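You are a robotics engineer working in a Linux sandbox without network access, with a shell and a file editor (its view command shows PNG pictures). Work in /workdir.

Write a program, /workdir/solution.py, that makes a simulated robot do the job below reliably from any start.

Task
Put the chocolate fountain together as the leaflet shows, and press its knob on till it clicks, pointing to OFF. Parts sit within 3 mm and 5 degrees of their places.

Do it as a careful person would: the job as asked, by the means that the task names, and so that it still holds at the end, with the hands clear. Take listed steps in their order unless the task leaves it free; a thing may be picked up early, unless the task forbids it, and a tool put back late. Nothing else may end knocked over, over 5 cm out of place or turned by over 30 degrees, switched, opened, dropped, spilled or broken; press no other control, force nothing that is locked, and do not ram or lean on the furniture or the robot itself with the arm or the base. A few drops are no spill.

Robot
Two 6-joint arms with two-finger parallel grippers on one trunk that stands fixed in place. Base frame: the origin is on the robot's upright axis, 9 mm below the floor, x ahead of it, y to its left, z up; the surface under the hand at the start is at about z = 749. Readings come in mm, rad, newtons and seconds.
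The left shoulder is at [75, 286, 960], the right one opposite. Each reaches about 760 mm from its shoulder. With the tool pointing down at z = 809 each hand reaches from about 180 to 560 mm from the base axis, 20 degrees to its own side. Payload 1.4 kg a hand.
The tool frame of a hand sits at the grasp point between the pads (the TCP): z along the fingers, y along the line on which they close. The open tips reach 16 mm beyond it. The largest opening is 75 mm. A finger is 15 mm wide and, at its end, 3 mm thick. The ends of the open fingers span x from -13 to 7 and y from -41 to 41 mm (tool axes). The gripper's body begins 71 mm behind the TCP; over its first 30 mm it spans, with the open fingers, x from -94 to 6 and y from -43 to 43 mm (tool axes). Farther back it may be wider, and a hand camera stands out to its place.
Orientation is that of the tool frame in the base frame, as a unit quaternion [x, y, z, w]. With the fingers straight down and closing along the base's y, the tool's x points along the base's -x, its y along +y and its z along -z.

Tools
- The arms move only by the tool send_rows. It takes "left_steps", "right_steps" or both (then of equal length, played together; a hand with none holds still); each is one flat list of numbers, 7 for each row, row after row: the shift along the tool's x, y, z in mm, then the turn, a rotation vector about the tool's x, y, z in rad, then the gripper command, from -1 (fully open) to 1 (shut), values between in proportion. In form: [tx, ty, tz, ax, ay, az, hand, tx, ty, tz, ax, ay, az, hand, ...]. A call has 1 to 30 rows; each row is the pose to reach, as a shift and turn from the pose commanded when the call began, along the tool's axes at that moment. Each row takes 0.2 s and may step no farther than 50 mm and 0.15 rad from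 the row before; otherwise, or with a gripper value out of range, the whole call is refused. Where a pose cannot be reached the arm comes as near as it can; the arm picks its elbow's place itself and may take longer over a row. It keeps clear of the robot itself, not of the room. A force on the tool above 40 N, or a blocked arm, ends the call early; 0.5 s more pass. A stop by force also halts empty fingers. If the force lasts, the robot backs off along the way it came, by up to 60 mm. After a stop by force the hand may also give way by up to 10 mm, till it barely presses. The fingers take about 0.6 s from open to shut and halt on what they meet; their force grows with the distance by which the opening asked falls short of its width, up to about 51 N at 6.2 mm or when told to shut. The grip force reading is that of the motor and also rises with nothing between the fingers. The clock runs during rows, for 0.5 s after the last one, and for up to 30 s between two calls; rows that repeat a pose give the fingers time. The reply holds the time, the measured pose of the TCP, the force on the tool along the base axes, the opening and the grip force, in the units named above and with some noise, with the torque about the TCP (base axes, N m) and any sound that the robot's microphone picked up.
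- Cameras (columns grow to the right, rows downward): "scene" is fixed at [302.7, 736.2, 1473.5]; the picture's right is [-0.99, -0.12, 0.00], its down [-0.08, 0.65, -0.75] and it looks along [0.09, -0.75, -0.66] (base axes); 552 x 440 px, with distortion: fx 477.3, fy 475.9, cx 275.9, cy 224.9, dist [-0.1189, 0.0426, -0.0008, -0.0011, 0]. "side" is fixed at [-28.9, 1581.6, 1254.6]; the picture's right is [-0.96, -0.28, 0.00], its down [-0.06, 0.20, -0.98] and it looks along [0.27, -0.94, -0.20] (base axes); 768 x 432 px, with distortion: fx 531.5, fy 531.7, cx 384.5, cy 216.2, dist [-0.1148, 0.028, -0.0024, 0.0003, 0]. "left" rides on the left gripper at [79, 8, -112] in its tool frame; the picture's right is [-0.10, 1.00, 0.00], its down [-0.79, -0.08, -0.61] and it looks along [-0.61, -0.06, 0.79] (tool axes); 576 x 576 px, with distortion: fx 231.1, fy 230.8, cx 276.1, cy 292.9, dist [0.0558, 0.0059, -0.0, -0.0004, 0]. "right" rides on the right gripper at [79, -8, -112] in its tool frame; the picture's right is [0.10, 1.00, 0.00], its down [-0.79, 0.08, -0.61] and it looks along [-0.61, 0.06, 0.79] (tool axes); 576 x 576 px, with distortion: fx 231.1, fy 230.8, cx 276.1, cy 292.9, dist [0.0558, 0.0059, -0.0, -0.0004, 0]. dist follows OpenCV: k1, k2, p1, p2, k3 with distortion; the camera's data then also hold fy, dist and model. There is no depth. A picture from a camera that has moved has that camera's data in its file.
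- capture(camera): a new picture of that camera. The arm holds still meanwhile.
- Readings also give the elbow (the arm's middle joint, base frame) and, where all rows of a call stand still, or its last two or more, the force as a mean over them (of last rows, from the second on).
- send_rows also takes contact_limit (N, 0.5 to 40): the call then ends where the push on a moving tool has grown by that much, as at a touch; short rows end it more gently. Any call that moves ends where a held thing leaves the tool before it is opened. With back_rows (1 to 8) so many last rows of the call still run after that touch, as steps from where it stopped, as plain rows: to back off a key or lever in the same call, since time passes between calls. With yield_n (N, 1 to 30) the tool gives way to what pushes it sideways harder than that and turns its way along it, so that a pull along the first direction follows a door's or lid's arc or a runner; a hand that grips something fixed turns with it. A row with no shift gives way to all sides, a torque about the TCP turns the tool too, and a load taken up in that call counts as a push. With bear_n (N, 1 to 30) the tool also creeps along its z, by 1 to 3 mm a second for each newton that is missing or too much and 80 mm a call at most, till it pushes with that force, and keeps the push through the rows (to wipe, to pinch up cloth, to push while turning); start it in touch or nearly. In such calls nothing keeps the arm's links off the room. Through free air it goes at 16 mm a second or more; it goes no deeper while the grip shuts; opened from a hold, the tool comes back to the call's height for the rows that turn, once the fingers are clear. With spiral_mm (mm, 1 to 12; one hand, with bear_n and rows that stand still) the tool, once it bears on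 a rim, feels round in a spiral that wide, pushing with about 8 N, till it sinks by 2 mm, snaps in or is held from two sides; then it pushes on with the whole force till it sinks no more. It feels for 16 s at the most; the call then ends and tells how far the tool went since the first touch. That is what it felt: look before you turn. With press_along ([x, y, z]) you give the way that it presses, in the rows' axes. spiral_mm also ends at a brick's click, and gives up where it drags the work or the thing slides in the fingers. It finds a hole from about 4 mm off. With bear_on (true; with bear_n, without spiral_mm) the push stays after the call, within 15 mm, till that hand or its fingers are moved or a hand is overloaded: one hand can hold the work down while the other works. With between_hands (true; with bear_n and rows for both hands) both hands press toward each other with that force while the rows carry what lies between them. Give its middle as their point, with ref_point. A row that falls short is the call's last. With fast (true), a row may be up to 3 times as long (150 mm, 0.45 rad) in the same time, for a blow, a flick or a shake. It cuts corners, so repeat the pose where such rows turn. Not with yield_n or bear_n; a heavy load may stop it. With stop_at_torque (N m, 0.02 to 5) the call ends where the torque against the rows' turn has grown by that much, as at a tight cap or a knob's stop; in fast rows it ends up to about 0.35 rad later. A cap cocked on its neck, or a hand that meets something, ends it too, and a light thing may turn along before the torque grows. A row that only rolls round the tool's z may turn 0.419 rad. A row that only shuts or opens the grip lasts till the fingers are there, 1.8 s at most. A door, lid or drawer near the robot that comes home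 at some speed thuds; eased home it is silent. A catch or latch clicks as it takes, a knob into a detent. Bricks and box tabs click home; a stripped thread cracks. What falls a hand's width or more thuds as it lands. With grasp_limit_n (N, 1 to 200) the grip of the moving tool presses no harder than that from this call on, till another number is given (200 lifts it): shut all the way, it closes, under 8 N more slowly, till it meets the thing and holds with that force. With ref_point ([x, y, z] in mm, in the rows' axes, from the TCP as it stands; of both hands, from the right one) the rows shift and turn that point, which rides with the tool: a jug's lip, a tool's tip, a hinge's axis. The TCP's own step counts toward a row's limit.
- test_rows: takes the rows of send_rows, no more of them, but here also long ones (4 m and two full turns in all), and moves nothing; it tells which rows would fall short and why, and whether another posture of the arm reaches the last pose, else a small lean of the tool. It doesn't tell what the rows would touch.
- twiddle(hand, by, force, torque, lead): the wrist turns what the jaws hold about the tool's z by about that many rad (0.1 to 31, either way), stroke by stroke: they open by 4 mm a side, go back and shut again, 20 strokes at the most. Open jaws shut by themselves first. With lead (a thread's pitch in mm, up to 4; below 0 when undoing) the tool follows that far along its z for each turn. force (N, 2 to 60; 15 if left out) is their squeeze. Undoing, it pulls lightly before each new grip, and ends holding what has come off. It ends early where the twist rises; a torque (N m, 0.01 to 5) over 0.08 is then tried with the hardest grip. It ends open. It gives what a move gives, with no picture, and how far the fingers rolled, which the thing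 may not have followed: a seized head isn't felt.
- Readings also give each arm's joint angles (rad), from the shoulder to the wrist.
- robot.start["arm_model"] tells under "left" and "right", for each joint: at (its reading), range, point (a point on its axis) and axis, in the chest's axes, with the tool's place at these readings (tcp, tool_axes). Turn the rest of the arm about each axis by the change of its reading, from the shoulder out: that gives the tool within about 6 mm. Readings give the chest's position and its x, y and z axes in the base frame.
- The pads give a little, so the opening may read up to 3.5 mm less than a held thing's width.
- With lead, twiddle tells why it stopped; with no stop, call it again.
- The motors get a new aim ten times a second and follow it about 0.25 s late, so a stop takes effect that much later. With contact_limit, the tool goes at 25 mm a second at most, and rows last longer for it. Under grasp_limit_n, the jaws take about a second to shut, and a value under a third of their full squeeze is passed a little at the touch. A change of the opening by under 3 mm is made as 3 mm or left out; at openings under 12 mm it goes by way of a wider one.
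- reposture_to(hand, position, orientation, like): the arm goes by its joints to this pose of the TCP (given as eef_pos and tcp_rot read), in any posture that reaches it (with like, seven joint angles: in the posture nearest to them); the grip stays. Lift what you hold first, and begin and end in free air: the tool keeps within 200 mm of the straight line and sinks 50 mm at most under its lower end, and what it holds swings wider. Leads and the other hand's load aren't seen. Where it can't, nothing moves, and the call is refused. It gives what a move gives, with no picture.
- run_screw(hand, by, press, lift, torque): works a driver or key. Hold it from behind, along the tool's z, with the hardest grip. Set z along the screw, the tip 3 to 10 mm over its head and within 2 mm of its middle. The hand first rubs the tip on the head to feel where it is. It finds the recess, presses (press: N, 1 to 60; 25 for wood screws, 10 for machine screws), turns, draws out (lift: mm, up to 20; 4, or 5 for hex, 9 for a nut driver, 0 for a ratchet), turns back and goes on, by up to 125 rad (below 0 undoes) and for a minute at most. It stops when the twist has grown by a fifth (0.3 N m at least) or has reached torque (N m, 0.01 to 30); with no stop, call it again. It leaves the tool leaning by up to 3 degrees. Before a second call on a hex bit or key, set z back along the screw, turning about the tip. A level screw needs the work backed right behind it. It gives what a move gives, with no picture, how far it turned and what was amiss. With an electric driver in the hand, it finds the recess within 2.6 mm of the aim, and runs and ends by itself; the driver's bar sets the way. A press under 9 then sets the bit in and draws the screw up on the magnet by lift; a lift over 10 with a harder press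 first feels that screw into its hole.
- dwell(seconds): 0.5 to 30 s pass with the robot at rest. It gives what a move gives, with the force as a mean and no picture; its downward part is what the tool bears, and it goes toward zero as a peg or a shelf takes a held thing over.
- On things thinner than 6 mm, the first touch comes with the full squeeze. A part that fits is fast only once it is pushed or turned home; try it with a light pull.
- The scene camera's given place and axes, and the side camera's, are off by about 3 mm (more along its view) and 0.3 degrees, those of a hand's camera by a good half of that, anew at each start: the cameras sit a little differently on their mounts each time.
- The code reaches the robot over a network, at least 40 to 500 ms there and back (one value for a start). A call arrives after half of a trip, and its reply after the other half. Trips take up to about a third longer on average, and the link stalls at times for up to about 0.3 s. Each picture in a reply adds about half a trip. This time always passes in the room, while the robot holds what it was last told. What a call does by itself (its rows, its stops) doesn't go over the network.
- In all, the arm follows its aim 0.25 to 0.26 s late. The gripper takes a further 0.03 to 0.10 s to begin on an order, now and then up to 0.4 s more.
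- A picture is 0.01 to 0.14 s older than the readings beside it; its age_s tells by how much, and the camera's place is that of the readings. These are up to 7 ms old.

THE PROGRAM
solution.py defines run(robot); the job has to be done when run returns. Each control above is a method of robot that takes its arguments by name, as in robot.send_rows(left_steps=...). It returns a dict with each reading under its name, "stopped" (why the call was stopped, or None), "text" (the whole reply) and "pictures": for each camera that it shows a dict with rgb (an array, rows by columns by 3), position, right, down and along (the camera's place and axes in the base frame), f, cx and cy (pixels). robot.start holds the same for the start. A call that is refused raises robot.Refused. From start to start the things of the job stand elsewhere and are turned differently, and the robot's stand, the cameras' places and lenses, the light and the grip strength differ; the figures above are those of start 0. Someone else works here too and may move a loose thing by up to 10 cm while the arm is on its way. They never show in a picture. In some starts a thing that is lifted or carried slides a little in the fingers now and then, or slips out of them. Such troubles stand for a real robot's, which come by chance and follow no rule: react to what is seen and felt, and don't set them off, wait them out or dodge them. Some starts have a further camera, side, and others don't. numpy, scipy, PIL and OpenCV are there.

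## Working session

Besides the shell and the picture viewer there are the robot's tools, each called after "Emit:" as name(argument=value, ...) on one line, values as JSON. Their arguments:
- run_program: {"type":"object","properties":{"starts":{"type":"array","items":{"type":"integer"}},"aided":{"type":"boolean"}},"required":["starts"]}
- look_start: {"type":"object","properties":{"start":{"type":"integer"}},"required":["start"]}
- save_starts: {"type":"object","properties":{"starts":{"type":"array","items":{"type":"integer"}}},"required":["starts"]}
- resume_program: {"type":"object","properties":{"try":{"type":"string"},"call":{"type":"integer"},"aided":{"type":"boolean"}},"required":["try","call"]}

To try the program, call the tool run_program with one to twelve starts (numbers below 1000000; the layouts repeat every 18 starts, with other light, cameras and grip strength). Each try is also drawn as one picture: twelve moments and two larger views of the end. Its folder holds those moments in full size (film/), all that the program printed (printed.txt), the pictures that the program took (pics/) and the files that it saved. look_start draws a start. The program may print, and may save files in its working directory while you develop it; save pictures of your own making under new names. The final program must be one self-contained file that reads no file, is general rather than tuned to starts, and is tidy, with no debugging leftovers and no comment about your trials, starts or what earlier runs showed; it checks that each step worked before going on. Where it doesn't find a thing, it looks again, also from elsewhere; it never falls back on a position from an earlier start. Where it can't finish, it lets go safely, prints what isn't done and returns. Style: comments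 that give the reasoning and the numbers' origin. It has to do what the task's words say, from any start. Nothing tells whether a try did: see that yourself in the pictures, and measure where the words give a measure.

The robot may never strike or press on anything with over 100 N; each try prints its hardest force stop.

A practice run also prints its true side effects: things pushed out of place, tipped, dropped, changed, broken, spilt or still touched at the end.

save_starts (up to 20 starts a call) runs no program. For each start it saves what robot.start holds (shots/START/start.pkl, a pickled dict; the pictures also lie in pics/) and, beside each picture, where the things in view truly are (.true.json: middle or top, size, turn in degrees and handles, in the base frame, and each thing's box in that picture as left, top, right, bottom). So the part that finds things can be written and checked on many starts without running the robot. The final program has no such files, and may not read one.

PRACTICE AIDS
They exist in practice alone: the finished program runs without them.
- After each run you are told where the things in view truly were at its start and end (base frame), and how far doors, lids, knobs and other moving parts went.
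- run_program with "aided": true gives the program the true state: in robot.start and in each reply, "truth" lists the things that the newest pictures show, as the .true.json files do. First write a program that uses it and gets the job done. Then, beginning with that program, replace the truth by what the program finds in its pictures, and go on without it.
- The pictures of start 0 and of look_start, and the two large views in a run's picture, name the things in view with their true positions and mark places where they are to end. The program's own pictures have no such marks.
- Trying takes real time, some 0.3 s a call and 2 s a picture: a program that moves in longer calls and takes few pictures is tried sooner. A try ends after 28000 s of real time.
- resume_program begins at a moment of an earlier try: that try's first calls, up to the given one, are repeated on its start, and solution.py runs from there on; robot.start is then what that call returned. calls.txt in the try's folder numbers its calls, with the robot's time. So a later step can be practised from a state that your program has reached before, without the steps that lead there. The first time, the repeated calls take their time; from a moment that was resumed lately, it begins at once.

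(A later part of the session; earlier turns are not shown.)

```bash
cd /workdir && cat src/e_vision.py
```

```text
# ---------------------------------------------------------------- matching outlines to pictures
# The parts are mirror steel and take on the colours of the room, so only their edges are used.

def edge_field(image, blur):
    """Per pixel, strength (0 to 1) times the cosine and sine of twice the gradient's direction."""
    gx, gy = cv2.Sobel(image, -1, 1, 0, scale=0.125), cv2.Sobel(image, -1, 0, 1, scale=0.125)
    xx, yy, xy = (cv2.transform(a * b, np.ones((1, 3))) for a, b in ((gx, gx), (gy, gy), (gx, gy)))
    total = xx + yy + 0.025 ** 2  # wood grain and camera noise stay under this gradient
    return cv2.GaussianBlur(np.dstack([(xx - yy) / total, 2 * xy / total]), (0, 0), blur)


def sample(image, uv, how=cv2.INTER_LINEAR):
    uv = np.clip(uv, -9, 9999).astype(np.float32)
    return cv2.remap(image, uv[..., 0], uv[..., 1], how)


def doubled(normals):
    return np.stack([normals[..., 0] ** 2 - normals[..., 1] ** 2, 2 * normals[..., 0] * normals[..., 1]], -1)


class View:
    """One picture, with the arms as they stood when it was taken."""

    def __init__(self, world, camera, picture):
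        self.world, self.camera = world, camera
        self.arms = {side: copy.copy(arm) for side, arm in world.arms.items()}
        self.focal = np.array([picture["f"], picture.get("fy", picture["f"])])
        self.centre = np.array([picture["cx"], picture["cy"]])
        self.dist = picture.get("dist", [0] * 5)
        rgb = np.asarray(picture["rgb"], np.float32)[:365 if camera in SIDES else None]  # then comes the hand's body
        self.image = cv2.GaussianBlur(np.sqrt(rgb / 255), (0, 0), 0.6)
        self.fields, self.seen = {}, {}

    def share(self, name, points=20):
        """The share of a part's edge points that were found, or 2 if too few of them are in sight to tell."""
        share, count = self.seen.get(name, (0, 0))
        return share if count >= points else 2

    def eye(self):
        return self.world.frame(self.camera + " camera", self.arms)[0]

    def field(self, blur):
        if blur not in self.fields:
            self.fields[blur] = edge_field(self.image, blur)
        return self.fields[blur]

    def project(self, X, eye):
        Y = (X - eye[:3, 3].astype(X.dtype)) @ eye[:3, :3].astype(X.dtype)
        depth = np.maximum(Y[..., 2], 0.3 * np.hypot(Y[..., 0], Y[..., 1]) + 1e-6)
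        x, y = Y[..., 0] / depth, Y[..., 1] / depth
        k1, k2, p1, p2, k3 = self.dist
        r = np.minimum(x * x + y * y, 3.2 if self.camera in SIDES else 1)  # the lens model ends at the corners
        g = 1 + r * (k1 + r * (k2 + r * k3))
        return np.stack([x * g + 2 * p1 * x * y + p2 * (r + 2 * x * x),
                         y * g + p1 * (r + 2 * y * y) + 2 * p2 * x * y], -1) * self.focal + self.centre

    def within(self, uv):
        return ((uv > 4) & (uv < np.array(self.image.shape[1::-1]) - 5)).all(-1)

    def robot_solids(self):
        """What of the robot can get in the way: convex pieces (as planes) and balls."""
        solids, balls = [box_planes(*np.array(box)) for box in TRUNK], []
        for side, arm in self.arms.items():
            points, axes, T = self.world.links(side, arm.q[None])
            solids += [planes @ inverse(T[0]) for planes in hand_planes(arm.gap)]
            if side != self.camera:
                centres, radii = link_balls(points, axes)
                balls += [np.c_[centres[0], radii], np.c_[apply(T[0], WRIST_BALLS[:, :3]), WRIST_BALLS[:, 3] + 4]]
        return solids, np.vstack(balls)

    def covers(self):
        return (*self.robot_solids(), {name: self.world.frame(name, self.arms)[0] for name in self.world.parts()})

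    def outline(self, name, T, eye, covers):
        """The edge points of a part at T that show: in its own frame, in the picture, and their normals there."""
        shape, at = SHAPES[name], eye[:3, 3]
        X, along, trust = shape.edges(apply(inverse(T), at), self.focal[0])
        W = apply(T, X)
        uv = self.project(W, eye)
        ok = np.nonzero(self.within(uv))[0]
        solids, balls, parts = covers
        for planes in solids:
            ok = ok[~behind_planes(W[ok], at, planes)]
        ok = ok[(ray_distance(W[ok], at, balls[:, :3]) > balls[:, 3]).all(1)]
        for other, U in parts.items():
            body = SHAPES[other]
            if other != name and (ray_distance(W[ok], at, U[None, :3, 3]) < np.hypot(body.span, body.height)).any():
                ok = ok[~body.hides(apply(inverse(U), W[ok]), apply(inverse(U), at))]
        tangent = unit(self.project(apply(T, X[ok] + 0.1 * along[ok]), eye) - uv[ok])
        return X[ok], uv[ok], tangent[:, ::-1] * [-1, 1], trust[ok]

    def agreement(self, uv, normals, blur=0.6):
        """For each of k sets of points (k, n, 2): how well the picture's edges run through them, up to 1."""
        return (sample(self.field(blur), uv) * doubled(normals).astype(np.float32)).sum(2).mean(1)

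    def nearest_edges(self, uv, normals, reach):
        """The edge nearest to each point along its normal, and how clear it is (0 to 1)."""
        t = np.arange(-reach - 1, reach + 1.01, 0.25)
        line, along = uv[:, None] + t[:, None] * normals[:, None], (normals[:, ::-1] * [1, -1])[:, None]
        colours = sum(sample(self.image, line + k * along, cv2.INTER_CUBIC) for k in (-1, 0, 1)) / 3
        step, t = np.linalg.norm(colours[:, 4:] - colours[:, :-4], axis=2), t[3:-3]
        before, here, after = step[:, :-2], step[:, 1:-1], step[:, 2:]
        merit = ((here > before) & (here >= after)) * np.minimum(here, 0.08) * np.exp(-1.4 * (t / reach) ** 2)
        best = np.arange(len(uv)), merit.argmax(1)
        a, b, c = before[best], here[best], after[best]
        found = uv + (t[best[1]] + 0.25 * np.clip(0.5 * (a - c) / (a - 2 * b + c - 1e-9), -1, 1))[:, None] * normals
        parallel = (unit(sample(self.field(0.6), found[None])[0]) * doubled(normals)).sum(1) > 0.6
        return found, np.clip((b - 0.015) / 0.04, 0, 1) * parallel * (merit[best] > 0)

    def relative(self, name):
        """How a part moves against the camera for each unknown."""
        return self.world.frame(name, self.arms)[1] - self.world.frame(self.camera + " camera", self.arms)[1]

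    def search(self, names, P):
        """Where these parts may be several pixels from their believed places, shifts the belief to the
        best match among thousands of guesses, drawn ever closer round the best ones.
        P is the doubt to draw from; what is left of it once they are pinned down is given back."""
        world, eye, covers = self.world, self.eye(), self.covers()
        outlines = {name: self.outline(name, covers[2][name], eye, covers) for name in names}
        if sum(len(o[0]) for o in outlines.values()) < 12:
            return P
        rng = np.random.default_rng(0)
        W = np.vstack([apply(covers[2][name], o[0]) for name, o in outlines.items()])
        some = rng.permutation(len(W))[:220]
        W, normals = W[some], np.vstack([o[2] for o in outlines.values()])[some]
        B, pivot = self.relative(max(names, key=lambda name: len(outlines[name][0]))), W.mean(0)
        B[:3] += np.cross(B[3:].T, pivot).T
        spread = np.linalg.cholesky(B @ P @ B.T + 1e-12 * np.eye(6))

        def pixels(guesses):
            moves = guesses @ spread.T
            return self.project(apply(pose(pivot + moves[:, :3], rotation(moves[:, 3:])), W - pivot).astype(np.float32), eye)

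        doubt = np.sqrt(((pixels(np.eye(6)) - pixels(np.zeros((1, 6)))) ** 2).sum((0, 2)).mean())
        if doubt < 1.5:
            return P
        count = int(np.clip(100 * doubt, 300, 1200))
        guesses = np.vstack([np.zeros(6), rng.normal(size=(3 * count, 6))])
        for stage, blur in enumerate([b for b in (5, 4, 3, 3, 2, 2, 1.3) if b < doubt / 1.5] + [1.3, 0.6]):
            merit = self.agreement(pixels(guesses), normals, blur) * np.exp(-0.006 * (guesses ** 2).sum(1))
            best = guesses[np.argsort(-merit)[:25]]
            guesses = np.vstack([best, best[rng.integers(0, 25, count)] + 0.6 * (
                best[rng.integers(0, 25, count)] - best[rng.integers(0, 25, count)]) * rng.random((count, 1))
                + rng.normal(size=(count, 6)) * 0.35 * 0.7 ** stage * rng.random((count, 1))])
        gain = np.linalg.solve(spread, B @ P).T
        world.x = world.x + gain @ best[0]
        return P - 0.999 * gain @ gain.T

    def absorb(self, groups=(), weight=1.0):
        """Corrects the belief by this picture. Gives, for each part in sight, the share of its edge
        points that were found and their number. groups: lists of parts to search for first."""
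        world = self.world
        world.renew_play(self.arms)
        believed, names, P = world.x.copy(), world.parts(), world.P
        for group in groups:
            P = self.search(group, P)
        for reach in (3.5, 2.2, 1.5, 1.5):
            eye, covers, matches, seen = self.eye(), self.covers(), {}, {}
            for name in names:
                X, uv, normals, trust = self.outline(name, covers[2][name], eye, covers)
                if len(X) >= 8:
                    found, clear = self.nearest_edges(uv, normals, reach)
                    share = np.average(clear * (np.linalg.norm(found - uv, axis=1) < 0.8 * reach), weights=trust)
                    seen[name] = share, len(X)
                    if share > 0.25:  # clutter gives up to about 0.3, a true match 0.5 and more
                        matches[name] = X, found, normals, clear * trust ** 2 * min(4 * share - 1, 1)
            names = list(seen)
            for _ in range(3):
                H, g = self.evidence(matches, reach / 2.5)
                blend = np.eye(len(g)) + weight * world.P @ H
                world.x = world.x + np.linalg.solve(blend, weight * world.P @ g + believed - world.x)
        P = np.linalg.solve(blend, world.P)
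        world.P = (P + P.T) / 2
        return seen

    def evidence(self, matches, scatter):
        """The normal equations that the matched edge points give for the unknowns."""
        world = self.world
        eye, C = world.frame(self.camera + " camera", self.arms)
        H, g = np.zeros_like(world.P), np.zeros_like(world.x)
        for name, (X, found, normals, clear) in matches.items():
            T, A = world.frame(name, self.arms)
            W = apply(T, X)
            uv = self.project(W + 0.01 * np.eye(4, 3)[:, None], eye)
            miss = ((found - uv[3]) * normals).sum(1)
            slope = ((uv[:3] - uv[3]) * normals).sum(2).T / 0.01
            J = np.c_[slope, np.cross(W, slope)]
            # An edge is good to 0.4 pixels, but neighbours err together: a part counts as 20 points at most.
            w = clear / (1 + (miss / scatter) ** 2) ** 2 / 0.4 ** 2 * min(1, 20 / (clear.sum() + 1))
            H += (A - C).T @ (J.T * w @ J) @ (A - C)
            g += (A - C).T @ (J.T @ (w * miss))
        return H, g


# ---------------------------------------------------------------- finding parts on the table

class TableMap:
    """Several pictures laid onto level planes over a patch of the table, where rings are circles."""

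    CELL = 1.5

    def __init__(self, world, views, low, high):
        self.world, self.views = world, [(view, view.eye(), view.covers()) for view in views]
        x, y = np.meshgrid(*(np.arange(a, b, self.CELL) for a, b in zip(low, high)))
        self.places = np.dstack([x, y, 0 * x + world.where("table")[2, 3]]).astype(np.float32)
        self.fields = {}

    def blend(self, height, measure):
        """The mean over the pictures of measure(picture laid on the plane); near ones count more."""
        X = self.places + np.float32([0, 0, height])
        total, weights = 0, 0.02
        for view, eye, (solids, balls, _) in self.views:
            few, at = X[3::6, 3::6].reshape(-1, 3), eye[:3, 3]
            shown = view.within(view.project(few, eye)) & (ray_distance(few, at, balls[:, :3]) > balls[:, 3]).all(1)
            shown &= ~np.any([behind_planes(few, at, planes) for planes in solids], 0)
            weight = shown * np.minimum(view.focal[0] / np.linalg.norm(few - at, axis=1), 1) ** 2
            weight = cv2.resize(weight.reshape(X[3::6, 3::6].shape[:2]).astype(np.float32), X.shape[1::-1])[..., None]
            total, weights = total + weight * measure(sample(view.image, view.project(X, eye))), weights + weight
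        return total / weights

    def ring(self, radius, height):
        if height not in self.fields:
            self.fields[height] = self.blend(height, lambda flat: edge_field(flat, 0.8))
        n = int(radius / self.CELL) + 3
        out = np.dstack(np.meshgrid(np.arange(-n, n + 1), np.arange(-n, n + 1)))
        band = np.exp(-(np.linalg.norm(out, axis=2) - radius / self.CELL) ** 2)
        kernel = doubled(unit(out)) * (band / band.sum())[..., None]
        return sum(cv2.filter2D(self.fields[height][..., i], -1, kernel[..., i]) for i in (0, 1))

    def redness(self):
        red = self.blend(14, lambda flat: (flat[..., :1] - flat[..., 1:2]) / (flat[..., :1] + flat[..., 1:2] + 0.1))[..., 0]
        return cv2.GaussianBlur(red, (0, 0), 5) - cv2.GaussianBlur(red, (0, 0), 18)

    def candidates(self, name, count):
        shape = SHAPES[name]
        if name == "knob":
            votes = self.redness()
        else:  # the rings that nothing overhangs
            votes = sum(np.sqrt(r) * self.ring(r, z) for r, z, sharp in shape.outline if sharp and shape.hides(
                r * HEADINGS[:, :3, 0] + z * UP, np.array([2e3, 0, 1e4])).mean() < 0.3)
        peaks = np.argwhere(votes == cv2.dilate(votes, np.ones((9, 9))))
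        return [self.places[i, j].astype(float) for i, j in peaks[np.argsort(-votes[tuple(peaks.T)])[:count]]]

    def match(self, name, T, reach=3.0):
        """How well the whole outline fits near pose T (about 0.5 for a true one), and where best."""
        steps = np.linspace(-reach, reach, 7)
        shifts = np.array(list(itertools.product(steps, steps, [0])))
        total, weights = np.zeros(len(shifts)), 3.0
        for view, eye, covers in self.views:
            X, _, normals, _ = view.outline(name, T, eye, covers)
            if len(X):
                weight = len(X) * min(view.focal[0] / np.linalg.norm(T[:3, 3] - eye[:3, 3]), 1)
                total += weight * view.agreement(view.project(apply(T, X) + shifts[:, None], eye), normals)
                weights += weight
        return total.max() / weights, shifted(T, shifts[total.argmax()])

    def contrast(self, T, bright, dark):
        """How much lighter (in green) the points bright are than the points dark, on a part at T."""
        total, weights = 0.0, 1e-9
        for view, eye, (solids, _, _) in self.views:
            W = apply(T, bright + dark)
            uv = view.project(W, eye)
            if view.within(uv).all() and not any(behind_planes(W, eye[:3, 3], planes).any() for planes in solids):
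                green = sample(view.image, uv[None])[0, :, 1]
                weight = (view.focal[0] / np.linalg.norm(W[0] - eye[:3, 3])) ** 2
                total += weight * (green[:len(bright)].mean() - green[len(bright):].mean())
                weights += weight
        return total / weights

    def match_turned(self, name, place):
        """The same for the base, whose panel is black, and the knob, whose mark is white."""
        if name == "base":
            spots = [(x, y, 0) for x in (105, 140) for y in (-55, 55)], [(x, y, 30) for x in (100, 148) for y in (-24, 24)]
        else:
            spots = [(x, 0, 24) for x in (5, 8, 11)], [(-x, 0, 24) for x in (5, 8, 11)]

        def tried(T, reach):
            score, T = self.match(name, T, reach)
            return score + 0.5 * self.contrast(T, *spots), T

        size = SHAPES[name].span
        best = [tried(pose(place) @ spin, 3 + size / 30) for spin in HEADINGS[::1 if size > 50 else 2]]
        for kept, step, reach in ((3, 0.05, 3), (1, 0.017, 1.5)):
            best = [tried(T @ pose(R=turn(2, k * step)), reach)
                    for _, T in sorted(best, key=first)[-kept:] for k in range(-2, 3)]
        return max(best, key=first)

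    def find(self, names):
        """(score, name, pose) for each part, best first; no two are put in the same place."""
        found = []
        for name in names:
            turned = name in ("base", "knob")
            for place in self.candidates(name, 3 if turned else 8):
                score, T = self.match_turned(name, place) if turned else self.match(name, pose(place))
                found.append((score, name, T))
        taken = {name: T for name, T in self.world.poses().items() if self.world.parent[name] == "table"}
        for score, name, T in sorted(found, key=first, reverse=True):
            if name not in taken and all(np.linalg.norm(T[:2, 3] - U[:2, 3]) > 0.8 * (SHAPES[name].radius + SHAPES[other].radius)
                                         for other, U in taken.items()):
                taken[name] = T
                yield score, name, T
```

```bash
cd /workdir && cat src/f_plan.py src/g_job.py
```

```text
# ---------------------------------------------------------------- keeping clear

PARK = np.array([0, -0.7, 1.4, 1.1, 0, 0])  # folded back, high over its own shoulder


class Room:
    """How near one arm, with what it holds, comes to everything else."""

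    PACE = np.array([450.0, 450.0, 350.0, 220.0, 170.0, 120.0])  # about the mm that the hand goes per rad

    def __init__(self, world, side, gap=None, without=(), moved=None, other=()):
        """moved: poses that replace the believed ones; other: postures that the other arm has yet to take."""
        self.world, self.side = world, side
        self.hand = hand_balls(world.arms[side].gap if gap is None else gap)
        self.balls = self.hand.copy()
        held = [name for name in world.held_by(side) if name not in without and name not in (moved or {})]
        for name in held:
            skin = apply(world.local(name), SHAPES[name].skin)
            self.balls = np.vstack([self.balls, np.c_[skin, np.zeros(len(skin))]])
        poses = {**world.poses(), **(moved or {})}
        self.things = [(SHAPES[name], T) for name, T in poses.items() if name not in [*without, *held]]
        points, axes, T = world.links(OTHER[side], np.array([world.arms[OTHER[side]].q, *other]))
        centres, radii = link_balls(points, axes)
        rough = np.array([(-10, 0, -15, 55), (-45, 0, -70, 75), (-44, 0, -150, 50), (60, 0, -122, 50)], float)
        self.other = (np.concatenate([centres, apply(T, rough[:, :3])], 1).reshape(-1, 3),
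                      np.tile(np.r_[radii, rough[:, 3]], len(T)))
        self.fence, self.table = world.fence(), world.where("table")[2, 3]

    def clearance(self, q):
        """Millimetres of free room (60 at most) for each of the postures q (k, 6)."""
        if len(q) > 400:
            return np.concatenate([self.clearance(q[i:i + 400]) for i in range(0, len(q), 400)])
        points, axes, T = self.world.links(self.side, q)
        centres, radii = link_balls(points, axes)
        X = np.concatenate([apply(T, self.balls[:, :3]), centres], 1).reshape(-1, 3)
        radii = np.r_[self.balls[:, 3], radii]
        above = X[:, 2] - self.table
        d = np.min([above - self.world.unseen] + [box_distance(X, *np.array(box)) for box in TRUNK], 0)
        # The leaflet (265 mm high, leaning back) and other people's things begin 35 mm outside the parts.
        inside = -(X[:, :2] @ self.fence[:, :2].T + self.fence[:, 2]).max(1)
        d = np.minimum(d, np.maximum(inside + 35 + 0.35 * above, above - 275))
        for shape, at in self.things:
            near = np.nonzero(np.abs(X - apply(at, UP * shape.height / 2)).max(1)
                              < np.hypot(shape.span, shape.height / 2) + 90)[0]
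            local = apply(inverse(at), X[near])
            beyond = box_distance(local, np.array([-shape.span] * 2 + [0]), np.array([shape.span] * 2 + [shape.height]))
            d[near] = np.minimum(d[near], np.maximum(shape.distance(local), beyond))
        centres, others = self.other
        apart = (X * X).sum(1)[:, None] - 2 * X @ centres.T + (centres * centres).sum(1)
        d = np.minimum(d, (np.sqrt(np.maximum(apart, 0)) - others).min(1))
        return np.minimum((d.reshape(len(q), -1) - radii).min(1), np.minimum(3 * guard(self.side, q, self.hand), 60))

    def in_sight(self, eye, point, ignore):
        X = point + np.linspace(0.05, 1, 30)[:, None] * (eye - point)
        centres, radii = self.other
        hiding = [shape.distance(apply(inverse(at), X)) for shape, at in self.things
                  if not any(shape is SHAPES[name] for name in ignore)]
        hiding += [box_distance(X, *np.array(box)) for box in TRUNK]
        return np.min(hiding) > 8 and (np.linalg.norm(X[10:, None] - centres, axis=2) > radii).all()

    def line(self, a, b, step):
        n = int(np.linalg.norm((b - a) * self.PACE) / step) + 1
        return a + np.linspace(0, 1, n + 1)[1:, None] * (b - a)

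    def route(self, start, goal):
        """A short way through joint space with 30 mm to spare, or less where it must.

        Trees are grown from both ends, first straight up, till they meet; then corners are cut.
        """
        ends = np.array([start, goal])
        spare, rng = self.clearance(ends), np.random.default_rng(0)

        def toward(a, b):
            """The postures on the line from a to b, as far as it is free."""
            q = self.line(a, b, 14)
            away = np.linalg.norm((q[:, None] - ends) * self.PACE, axis=2)
            needed = np.minimum(margin, (np.minimum(spare, 0.8 * spare) - 2 + margin / 300 * away).min(1))
            for i in range(0, len(q), 16):
                free = self.clearance(q[i:i + 16]) >= needed[i:i + 16]
                if not free.all():
                    return np.vstack([a, q[:i + free.argmin()]])
            return np.vstack([a, q])

        def grow(tree, target):
            branch = min(tree, key=lambda branch: np.linalg.norm((branch[-1] - target) * self.PACE))
            q = toward(branch[-1], target)
            arrived = np.allclose(q[-1], target)
            tree.append(branch + [q[-1] if arrived else q[(len(q) - 1) * 3 // 4]])
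            return arrived

        trees = [[start]], [[goal]]
        for k in range(900):
            margin, near = np.interp(k, [200, 600], [30, 12]), trees[k % 2][-1][-1]
            if k < 12:
                target = backward(self.side, shifted(forward(self.side, near), 40 * (k > 0) * UP))
            elif k % 14 < 2:
                target = PARK
            else:
                near = trees[k % 2][rng.integers(len(trees[k % 2]))][-1]
                target = near + (rng.normal(size=6) - [0, 0.6, 0.3, 0, 0, 0]) * rng.uniform(20, 160) / self.PACE
            grow(trees[k % 2], np.clip(target, Q_LOW + 0.04, Q_HIGH - 0.04))
            if grow(trees[1 - k % 2], trees[k % 2][-1][-1]):
                break
            trees[1 - k % 2].insert(0, trees[1 - k % 2].pop())
        else:
            raise Trouble(f"there is no free way for the {self.side} arm")
        way = trees[0][-1] + trees[1][-1][-2::-1]
        for k in range(4 * len(way) + 12):
            way = [way[0]] + [b for a, b in zip(way, way[1:]) if not np.allclose(a, b)]
            if len(way) < 3:
                break
            i, j = np.sort(rng.choice(len(way) - 1, 2, replace=False))
            s, t = rng.random(2) * (k % 2)
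            a, b = way[i] + s * (way[i + 1] - way[i]), way[j + 1] + t * (way[j] - way[j + 1])
            if np.allclose(toward(a, b)[-1], b):
                way[i + 1:j + 1] = a, b
        return np.array(way + [goal])


def guard(side, q, hand):
    """How far (mm) postures q stay from what the robot's own guard forbids, which goes by the readings:
    the hand near the plate, the upper arm or the pedestal, and the camera folded onto the wrist.
    The distances are those at which test_rows begins to object."""
    points, axes, T = chain(side, q)
    centres, radii = link_balls(points, axes)
    X = np.concatenate([apply(T, hand[:, :3]), centres[:, -3:]], 1)
    radii = np.r_[hand[:, 3] - 9 * (hand[:, 0] > 80), radii[-3:]]  # it takes the camera to be smaller
    shoulder, along = points[:, 1:2], unit(points[:, 2:3] - points[:, 1:2])
    off_arm = X - shoulder - along * np.clip(((X - shoulder) * along).sum(2, keepdims=True), 0, UPPER_ARM)
    off_pedestal = np.maximum(X - ROOT[side], [-np.inf, -np.inf, 0])
    room = np.min([box_distance(X, *np.array(TRUNK[0])) - 8, np.linalg.norm(off_arm, axis=2) - 58,
                   np.linalg.norm(off_pedestal, axis=2) - 66], 0) - radii
    return np.minimum(room.min(1), 100 * np.maximum(1.0 - q[:, 4] * np.sign(q[:, 5]), 1.8 - np.abs(q[:, 5])))


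# ---------------------------------------------------------------- choosing a grasp

BACK_OFF = pose((0, 0, -55))
HARDEST_PRESS = 30.0  # N; push fits take up to 25


class Grasp:
    """The tool's pose in a part's frame, with the width held and the opening to come with."""

    def __init__(self, pitch, on_part, on_pad, width, gap, cost=0.0):
        R = pointing(0.0, pitch)
        self.hold = pose(on_part - R @ on_pad, R)
        self.pitch, self.width, self.gap, self.cost = pitch, width, gap, cost


def by_the_tips(pitch, floor, *rest):
    """A grasp that keeps the fingertips, which span x from -3 to 8, above a height on the part."""
    x = 2.5 + 5 * np.clip(pitch / 40, -1, 1)
    dip = max((corner - x) * np.sin(np.radians(pitch)) for corner in (-3, 8))
    return Grasp(pitch, (floor + dip) * UP, (x, 0, 16), *rest)


def grasps(name):
    h = SHAPES[name].height
    if name == "base":  # by the boss that carries the basin
        return [by_the_tips(p, 79, 34, 70, abs(p - 25) / 40) for p in range(0, 56, 5)]
    if name == "basin":  # by the rim, with the finger inside just short of the sloping floor
        return [Grasp(p, (0, s * 91.2, 31), (0, 0, 6), 3.5, 30, abs(p - 35) / 30) for p in range(0, 56, 5) for s in (-1, 1)]
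    if name == "auger":
        return [Grasp(p, UP * z, (0, 0, -3), 23, 60, abs(p - 60) / 40 + abs(z - 110) / 100)
                for p in range(30, 86, 5) for z in (110, 140, 165)]
    if name == "knob":  # best by the faces of its fin; its disc can be taken from any side
        return ([by_the_tips(p, 10, 12, 42, abs(p) / 80) for p in range(-40, 61, 5)]
                + [by_the_tips(p, 0, 32, 42, 1.5) for p in (-35, -30, -25, -15, 0, 15, 30, 40, 50)])
    if "tier" in name:  # by the collar, which is only 13 mm high: the tips stay 3 mm over the cone
        pitches = np.r_[-30:30:10, 30:65:2]
        lowest = 7.5 * np.abs(np.sin(np.radians(pitches))) + 10 * np.cos(np.radians(pitches))
        return [Grasp(p, UP * (h - 10 + low), (0, 0, 6), 46, 75, abs(p - 50) / 40) for p, low in zip(pitches, lowest)]
    pitches = np.r_[-40:20:10, 20:86:5]
    if name == "crown":
        return [Grasp(p, UP * 29, (0, 0, 2), 56, 75, abs(p - 45) / 40) for p in pitches]
    return [Grasp(p, UP * (h - 12), (0, 0, 3), 34, 62, abs(p - 50) / 40) for p in pitches]


def rate(world, name, T, rise, press=False, moved=None):
    """What it costs to take a part at T, or to leave it there, with room to lift it by rise:
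    for each arm, each grasp and each of the HEADINGS by which that is spun about the part's axis."""
    options = grasps(name)
    tools = (T @ HEADINGS @ np.array([grasp.hold for grasp in options])[:, None]).reshape(-1, 4, 4)
    costs = []
    for side in SIDES:
        room = Room(world, side, options[0].gap, [name], moved)
        room.balls[:, 3] -= np.interp(room.balls[:, 2], [-30, 15], [0, 22])  # the tips are meant to come close
        postures = [world.joints(side, tools @ BACK_OFF)] + [world.joints(side, shifted(tools, h * UP)) for h in (rise, rise / 2, 0)]
        room_left = np.min([joint_room(q) for q in postures], 0)
        spare = np.where(room_left > 0.04, 60.0, -99)
        if press:
            pressed = postures[-1] + give(side, postures[-1], (HARDEST_PRESS / 9.81, 13 * UP))
            spare[(guard(side, pressed, room.hand) < 2) | (joint_room(pressed) < 0.02)] = -99
        for q in postures[::-1]:
            ok = spare > -4
            if ok.any():
                spare[ok] = np.minimum(spare[ok], room.clearance(q[ok]))
        # The hand's model is a little too fat, so it may overlap things by a hair, at a high price.
        cost = (np.interp(spare, [-4, 3, 8, 15, 25], [60, 12, 4, 1.2, 0], left=np.inf)
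                + 0.25 / np.clip(room_left, 0.01, 0.35) + 0.5 * (postures[-1][:, 4:] ** 2).sum(1))
        costs.append(cost.reshape(len(options), -1) + [[grasp.cost / 2] for grasp in options])
    return np.array(costs)


class Move:
    """The cheapest way to take a part and leave it, from the rates at both ends."""

    def __init__(self, name, source, target):
        options = grasps(name)
        if name in ("base", "knob"):  # not round, so they are left with the spin with which they were taken
            off_fin = np.outer([grasp.width == 12 for grasp in options], np.abs(HEADINGS[:, 0, 1]) > 0.01)
            source = target = (source + target) / 2 + np.where(off_fin, np.inf, 0)
        total = source.min(2) + target.min(2)
        i = np.unravel_index(total.argmin(), total.shape)
        self.cost, self.side, self.grasp = total[i], SIDES[i[0]], options[i[1]]
        self.take, self.put = HEADINGS[source[i].argmin()], HEADINGS[target[i].argmin()]


def cheapest(name, rates):
    return Move(name, rates, rates).cost / 2


def free_spots(world, name):
    """Places on the table with room round them for a part, the handiest first and some way apart."""
    table, patch = world.where("table")[2, 3], world.patch()
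    X = np.array([(x, y, table) for x in range(240, 620, 15) for y in range(-600, 600, 15)])
    room = np.minimum(-(X[:, :2] @ patch.T[:2] + patch[:, 2]).max(1) + 25, 130)
    for other, T in world.poses().items():
        if other != name:
            room = np.minimum(room, np.linalg.norm(X[:, None, :2] - apply(T, SHAPES[other].skin)[:, :2], axis=2).min(1))
    stretch = np.min([np.abs(np.linalg.norm((X - ROOT[side])[:, :2], axis=1) - 350) for side in SIDES], 0)
    merit = np.where(room > SHAPES[name].radius + 15, room - 0.3 * stretch - 0.3 * np.maximum(330 - X[:, 0], 0), -np.inf)
    while np.isfinite(merit.max()):
        best = X[merit.argmax()]
        merit[np.linalg.norm(X - best, axis=1) < 80] = -np.inf
        yield pose(best)


def plan_carry(world, name, seat, rise, failed=()):
    """The next move for a part, and the spot on the table that it ends on, or None for its seat.

    Where no grasp serves well at both ends, the part is first set down where it can be taken anew.
    Grasps like those of moves that have failed cost more.
    """
    source, target = rate(world, name, world.where(name), 55), rate(world, name, seat, rise, name == "knob")
    for move in failed:
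        source[SIDES.index(move.side)] += [[5.0 * (abs(grasp.pitch - move.grasp.pitch) < 8)] for grasp in grasps(name)]
    move, spot = Move(name, source, target), None
    least = move.cost
    for place in itertools.islice(free_spots(world, name), 6):
        if least <= cheapest(name, source) + cheapest(name, target) + 12:
            break
        between = rate(world, name, place, 55)
        for k in range(len(HEADINGS) if name == "knob" else 1):
            there, onward = Move(name, source, np.roll(between, -k, 2)), Move(name, np.roll(between, -k, 2), target)
            if there.cost + onward.cost + 5 < least:
                least, move, spot = there.cost + onward.cost + 5, there, place @ HEADINGS[k]
    if np.isinf(least):
        raise Trouble(f"no grasp takes the {name} to its place")
    return move, spot


# ---------------------------------------------------------------- choosing where to look from

def plan_view(world, side, point, distance=200.0, slope=25.0, across=None, ignore=(), other=()):
    """Joints from which a hand's camera sees point, as near as may be from that distance, looking
    down by slope degrees, and square to the heading across."""
    pitch, yaw, away, dip = (a.ravel() for a in np.meshgrid(
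        np.radians(np.arange(-10, 91, 10)), np.radians(np.arange(-150, 151, 12.5)),
        distance * np.array([0.85, 1, 1.25, 1.6, 2]), np.radians([16, 28])))
    R = turn(2, yaw) @ turn(1, np.pi - pitch)
    mount = world.mount(side)
    # The fingers cover the picture's middle and what lies beyond it, so the point is put short of that.
    sight = (R @ mount[:3, :3] @ np.stack([0 * dip, -np.sin(dip), np.cos(dip)], 1)[..., None])[..., 0]
    eyes = point - away[:, None] * sight
    q = world.joints(side, pose(eyes - R @ mount[:3, 3], R))
    cost = (3 * np.log(away / distance) ** 2 + ((np.degrees(np.arcsin(-sight[:, 2])) - slope) / 25) ** 2
            + 0.15 * (q[:, 4:] ** 2).sum(1) + np.linalg.norm((q - world.arms[side].q) * Room.PACE, axis=1) / 1500)
    if across is not None:
        cost += 2 * (unit(sight[:, :2]) @ level(across)[:2]) ** 2
    order = np.argsort(cost)[joint_room(q[np.argsort(cost)]) > 0.12]
    room = Room(world, side, other=other)
    for batch in np.array_split(order[:1500], 25):
        for i in batch[room.clearance(q[batch]) > 30] if len(batch) else ():
            if room.in_sight(eyes[i], point, ignore):
                return q[i]
    raise Trouble(f"the {side} hand has no free view")


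# ---------------------------------------------------------------- moving and looking

LARGE = ["base", "basin", "large tier", "medium tier", "small tier"]
SMALL = ["long tube", "medium tube", "short tube", "crown", "peg", "knob"]
SPREAD = np.array([400, 560])  # how far from the base, along x and y, parts are looked for


class Job:
    def __init__(self, robot):
        self.robot = robot
        self.arms = {side: Arm(robot, side) for side in SIDES}
        self.world = World(self.arms, robot.start["pictures"])
        self.doubtful = set()  # parts that were not seen where they should have been

    # ------------------------------------------------------------ moving

    def travel(self, side, q):
        room = Room(self.world, side)
        way = room.route(self.arms[side].q, q)
        self.arms[side].follow(np.vstack([room.line(a, b, 35) for a, b in zip(way, way[1:]) if not np.allclose(a, b)] or [q]))

    def park(self, side):
        if np.abs(self.arms[side].q - PARK).max() > 0.1:
            self.travel(side, PARK)

    def straight(self, side, T, step):
        """Joints along the straight way from where the tool is to T."""
        now = self.world.where(side)
        shift, twist = T[:3, 3] - now[:3, 3], rotvec(T[:3, :3] @ now[:3, :3].T)
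        t = np.linspace(0, 1, int(max(np.linalg.norm(shift), 100 * np.linalg.norm(twist)) / step) + 2)[1:, None]
        return self.world.joints(side, pose(now[:3, 3] + t * shift, rotation(t * twist) @ now[:3, :3]))

    def slide(self, side, T):
        self.arms[side].follow(self.straight(side, T, 8))

    def ease(self, side, T, point=np.zeros(3), swings=9, free=True):
        """Shakes the tool along to T. Gives how far a point of the tool's frame has ended from its goal."""
        arm, path, joints = self.arms[side], self.straight(side, T, 3.5), np.ones(6)
        if abs(path[-1, 0] - arm.q[0]) < 0.008:
            # The first joint comes to rest least exactly, so it stays and the wrist makes up for it.
            J = jacobian(side, path[-1], apply(forward(side, path[-1]), point)) * np.c_[[1, 1, 1, 150, 150, 30]]
            path = path + (path[:, :1] - arm.q[0]) * np.r_[-1, np.linalg.lstsq(J[:, 1:], J[:, 0], rcond=None)[0]]
            joints[0] = arm.trim[0] = 0
        arm.shake(path, joints, swings, free)
        return apply(self.world.where(side), point) - apply(T, point)

    # ------------------------------------------------------------ looking

    def look(self, camera, weight=1.0, focus=None, doubt=None):
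        """Takes a picture into the belief. The part named by focus may have shifted by about doubt
        since it was last seen; that is believed only if it makes for a clearly better match."""
        world = self.world
        view = View(world, camera, self.robot.capture(camera=camera)["pictures"][camera])
        world.renew_play(view.arms)
        before = world.x.copy(), world.P.copy()
        groups = [[name for name in world.parts() if world.parent[name] not in SIDES]] + [[name] for name in world.parts()]
        view.seen = view.absorb(groups, weight)
        if view.share(focus) < 0.75:
            steady = world.x, world.P, view.seen
            share, (world.x, world.P) = view.share(focus), before
            world.loosen(focus, doubt)
            view.seen = view.absorb([[name for name in groups[0] if name != focus], [focus]], weight)
            if not max(share + 0.12, 0.42) < view.share(focus) < 1.01:
                world.x, world.P, view.seen = steady
        for name in world.held_by("table"):
            if view.share(name, 45) < 0.2:
                self.doubtful.add(name)
            elif 0.45 < view.share(name, 45) < 1.01:
                self.doubtful.discard(name)
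        return view

    def look_down(self, point, sides=None, distance=380):
        for side in sides or SIDES[::1 if point[1] > 0 else -1]:
            try:
                if not self.world.held_by(side):
                    if not self.world.held_by(OTHER[side]):
                        self.park(OTHER[side])
                    self.travel(side, plan_view(self.world, side, point, distance, 60, ignore=SHAPES))
                    return [self.look(side, 0.2)]
            except Trouble:
                continue
        return []

    def stand(self, name, T, doubt):
        """Enters a part that stands on the table at T."""
        world = self.world
        world.put(name, "table", inverse(world.where("table")) @ T, [doubt, doubt, 0.2, 0.002, 0.002, 0.05])
        self.doubtful.discard(name)
        if name == "base" and "shaft" not in world.parent:
            world.put("shaft", name, SHAFT_ON_BASE, [0.7, 0.3, 0.5, 0, 0, 0])
        if name == "peg" and "auger" not in world.parent:
            world.put("auger", name, pose(10 * UP), [0.3, 0.3, 0.3, 0.006, 0.006, 0])

    def discover(self, views, names, centre, reach, doubt=3.0, least=0.4):
        table = TableMap(self.world, views, centre[:2] - reach, centre[:2] + reach)
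        for score, name, T in list(table.find(names)):
            if score > least:
                self.stand(name, T, doubt)

    def survey(self):
        """Finds all parts, and calibrates both arms on them."""
        world = self.world
        view = View(world, "scene", self.robot.start["pictures"]["scene"])
        middle = centre = apply(world.where("table"), (410, 0, 0))  # of all that the arms can reach
        self.discover([view], ["basin", "base"], middle, np.array([390, 600]), 15, 0.45)
        if world.parts():
            view.absorb()
            middle = np.mean([world.where(name)[:3, 3] for name in world.held_by("table")], 0)
            centre = world.where(world.parts()[0])[:3, 3]
        views = [view for side in SIDES for view in self.look_down(middle, [side])]
        for dy, dx in itertools.product((-340, -150, 50, 250), (-120, 170)):
            views += self.look_down(centre + (dx, dy, 0))
        # The better the arms are known, the better the pictures agree, and the other way round.
        for share, least in ((0.3, 0.35), (0.15, 0.4), (0.05, 0.4)):
            for name in world.parts():
                world.parent.pop(name)
            for names in (LARGE, SMALL):
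                self.discover(views, names, centre, SPREAD, least=least)
                world.relax(share)
                for view in sorted(views, key=lambda view: -sum(a * n for a, n in view.seen.values())):
                    view.seen = view.absorb([world.parts()] + [[name] for name in names if name in world.parent], 0.5)
        world.covered = np.zeros((0, 2))
        for name in LARGE + SMALL:
            if name not in world.parts():
                self.hunt(name, centre, SPREAD, views)
        world.unseen = 0.0

    def hunt(self, name, centre, reach, views):
        """Looks for a part within reach of centre: by turns at the likeliest place and at a new one."""
        world, visited, fresh = self.world, [], []
        ring = [centre + 0.5 * np.r_[reach, 0] * level(k * 2.4) for k in range(6)]  # 2.4 rad apart spreads them evenly
        while ring:
            table = TableMap(world, views + fresh, centre[:2] - reach, centre[:2] + reach)
            score, _, T = next(table.find([name]), (0, name, None))
            close_looks = sum(np.linalg.norm(point - T[:3, 3]) < 70 for point in visited) if score > 0.2 else 2
            if score > 0.4 and close_looks:
                self.stand(name, T, 3.0)
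                for view in fresh:
                    view.absorb([[name]], 0.5)
                return
            visited.append(ring.pop() if close_looks else T[:3, 3])
            fresh += self.look_down(visited[-1], distance=280)
        raise Trouble(f"the {name} is nowhere to be seen")

    def find_again(self, name):
        """Looks for a part that is not where it was. Till it is found, the arms keep above its height."""
        world = self.world
        was, table = world.where(name)[:3, 3], world.where("table")[2, 3]
        tops = {part: T[2, 3] + SHAPES[part].height - table for part, T in world.poses().items()}
        world.parent.pop(name)
        world.unseen = max(top for part, top in tops.items() if part not in world.parts())
        self.hunt(name, was, np.array([200, 200]), self.look_down(was, distance=320))
        world.unseen = 0.0
```

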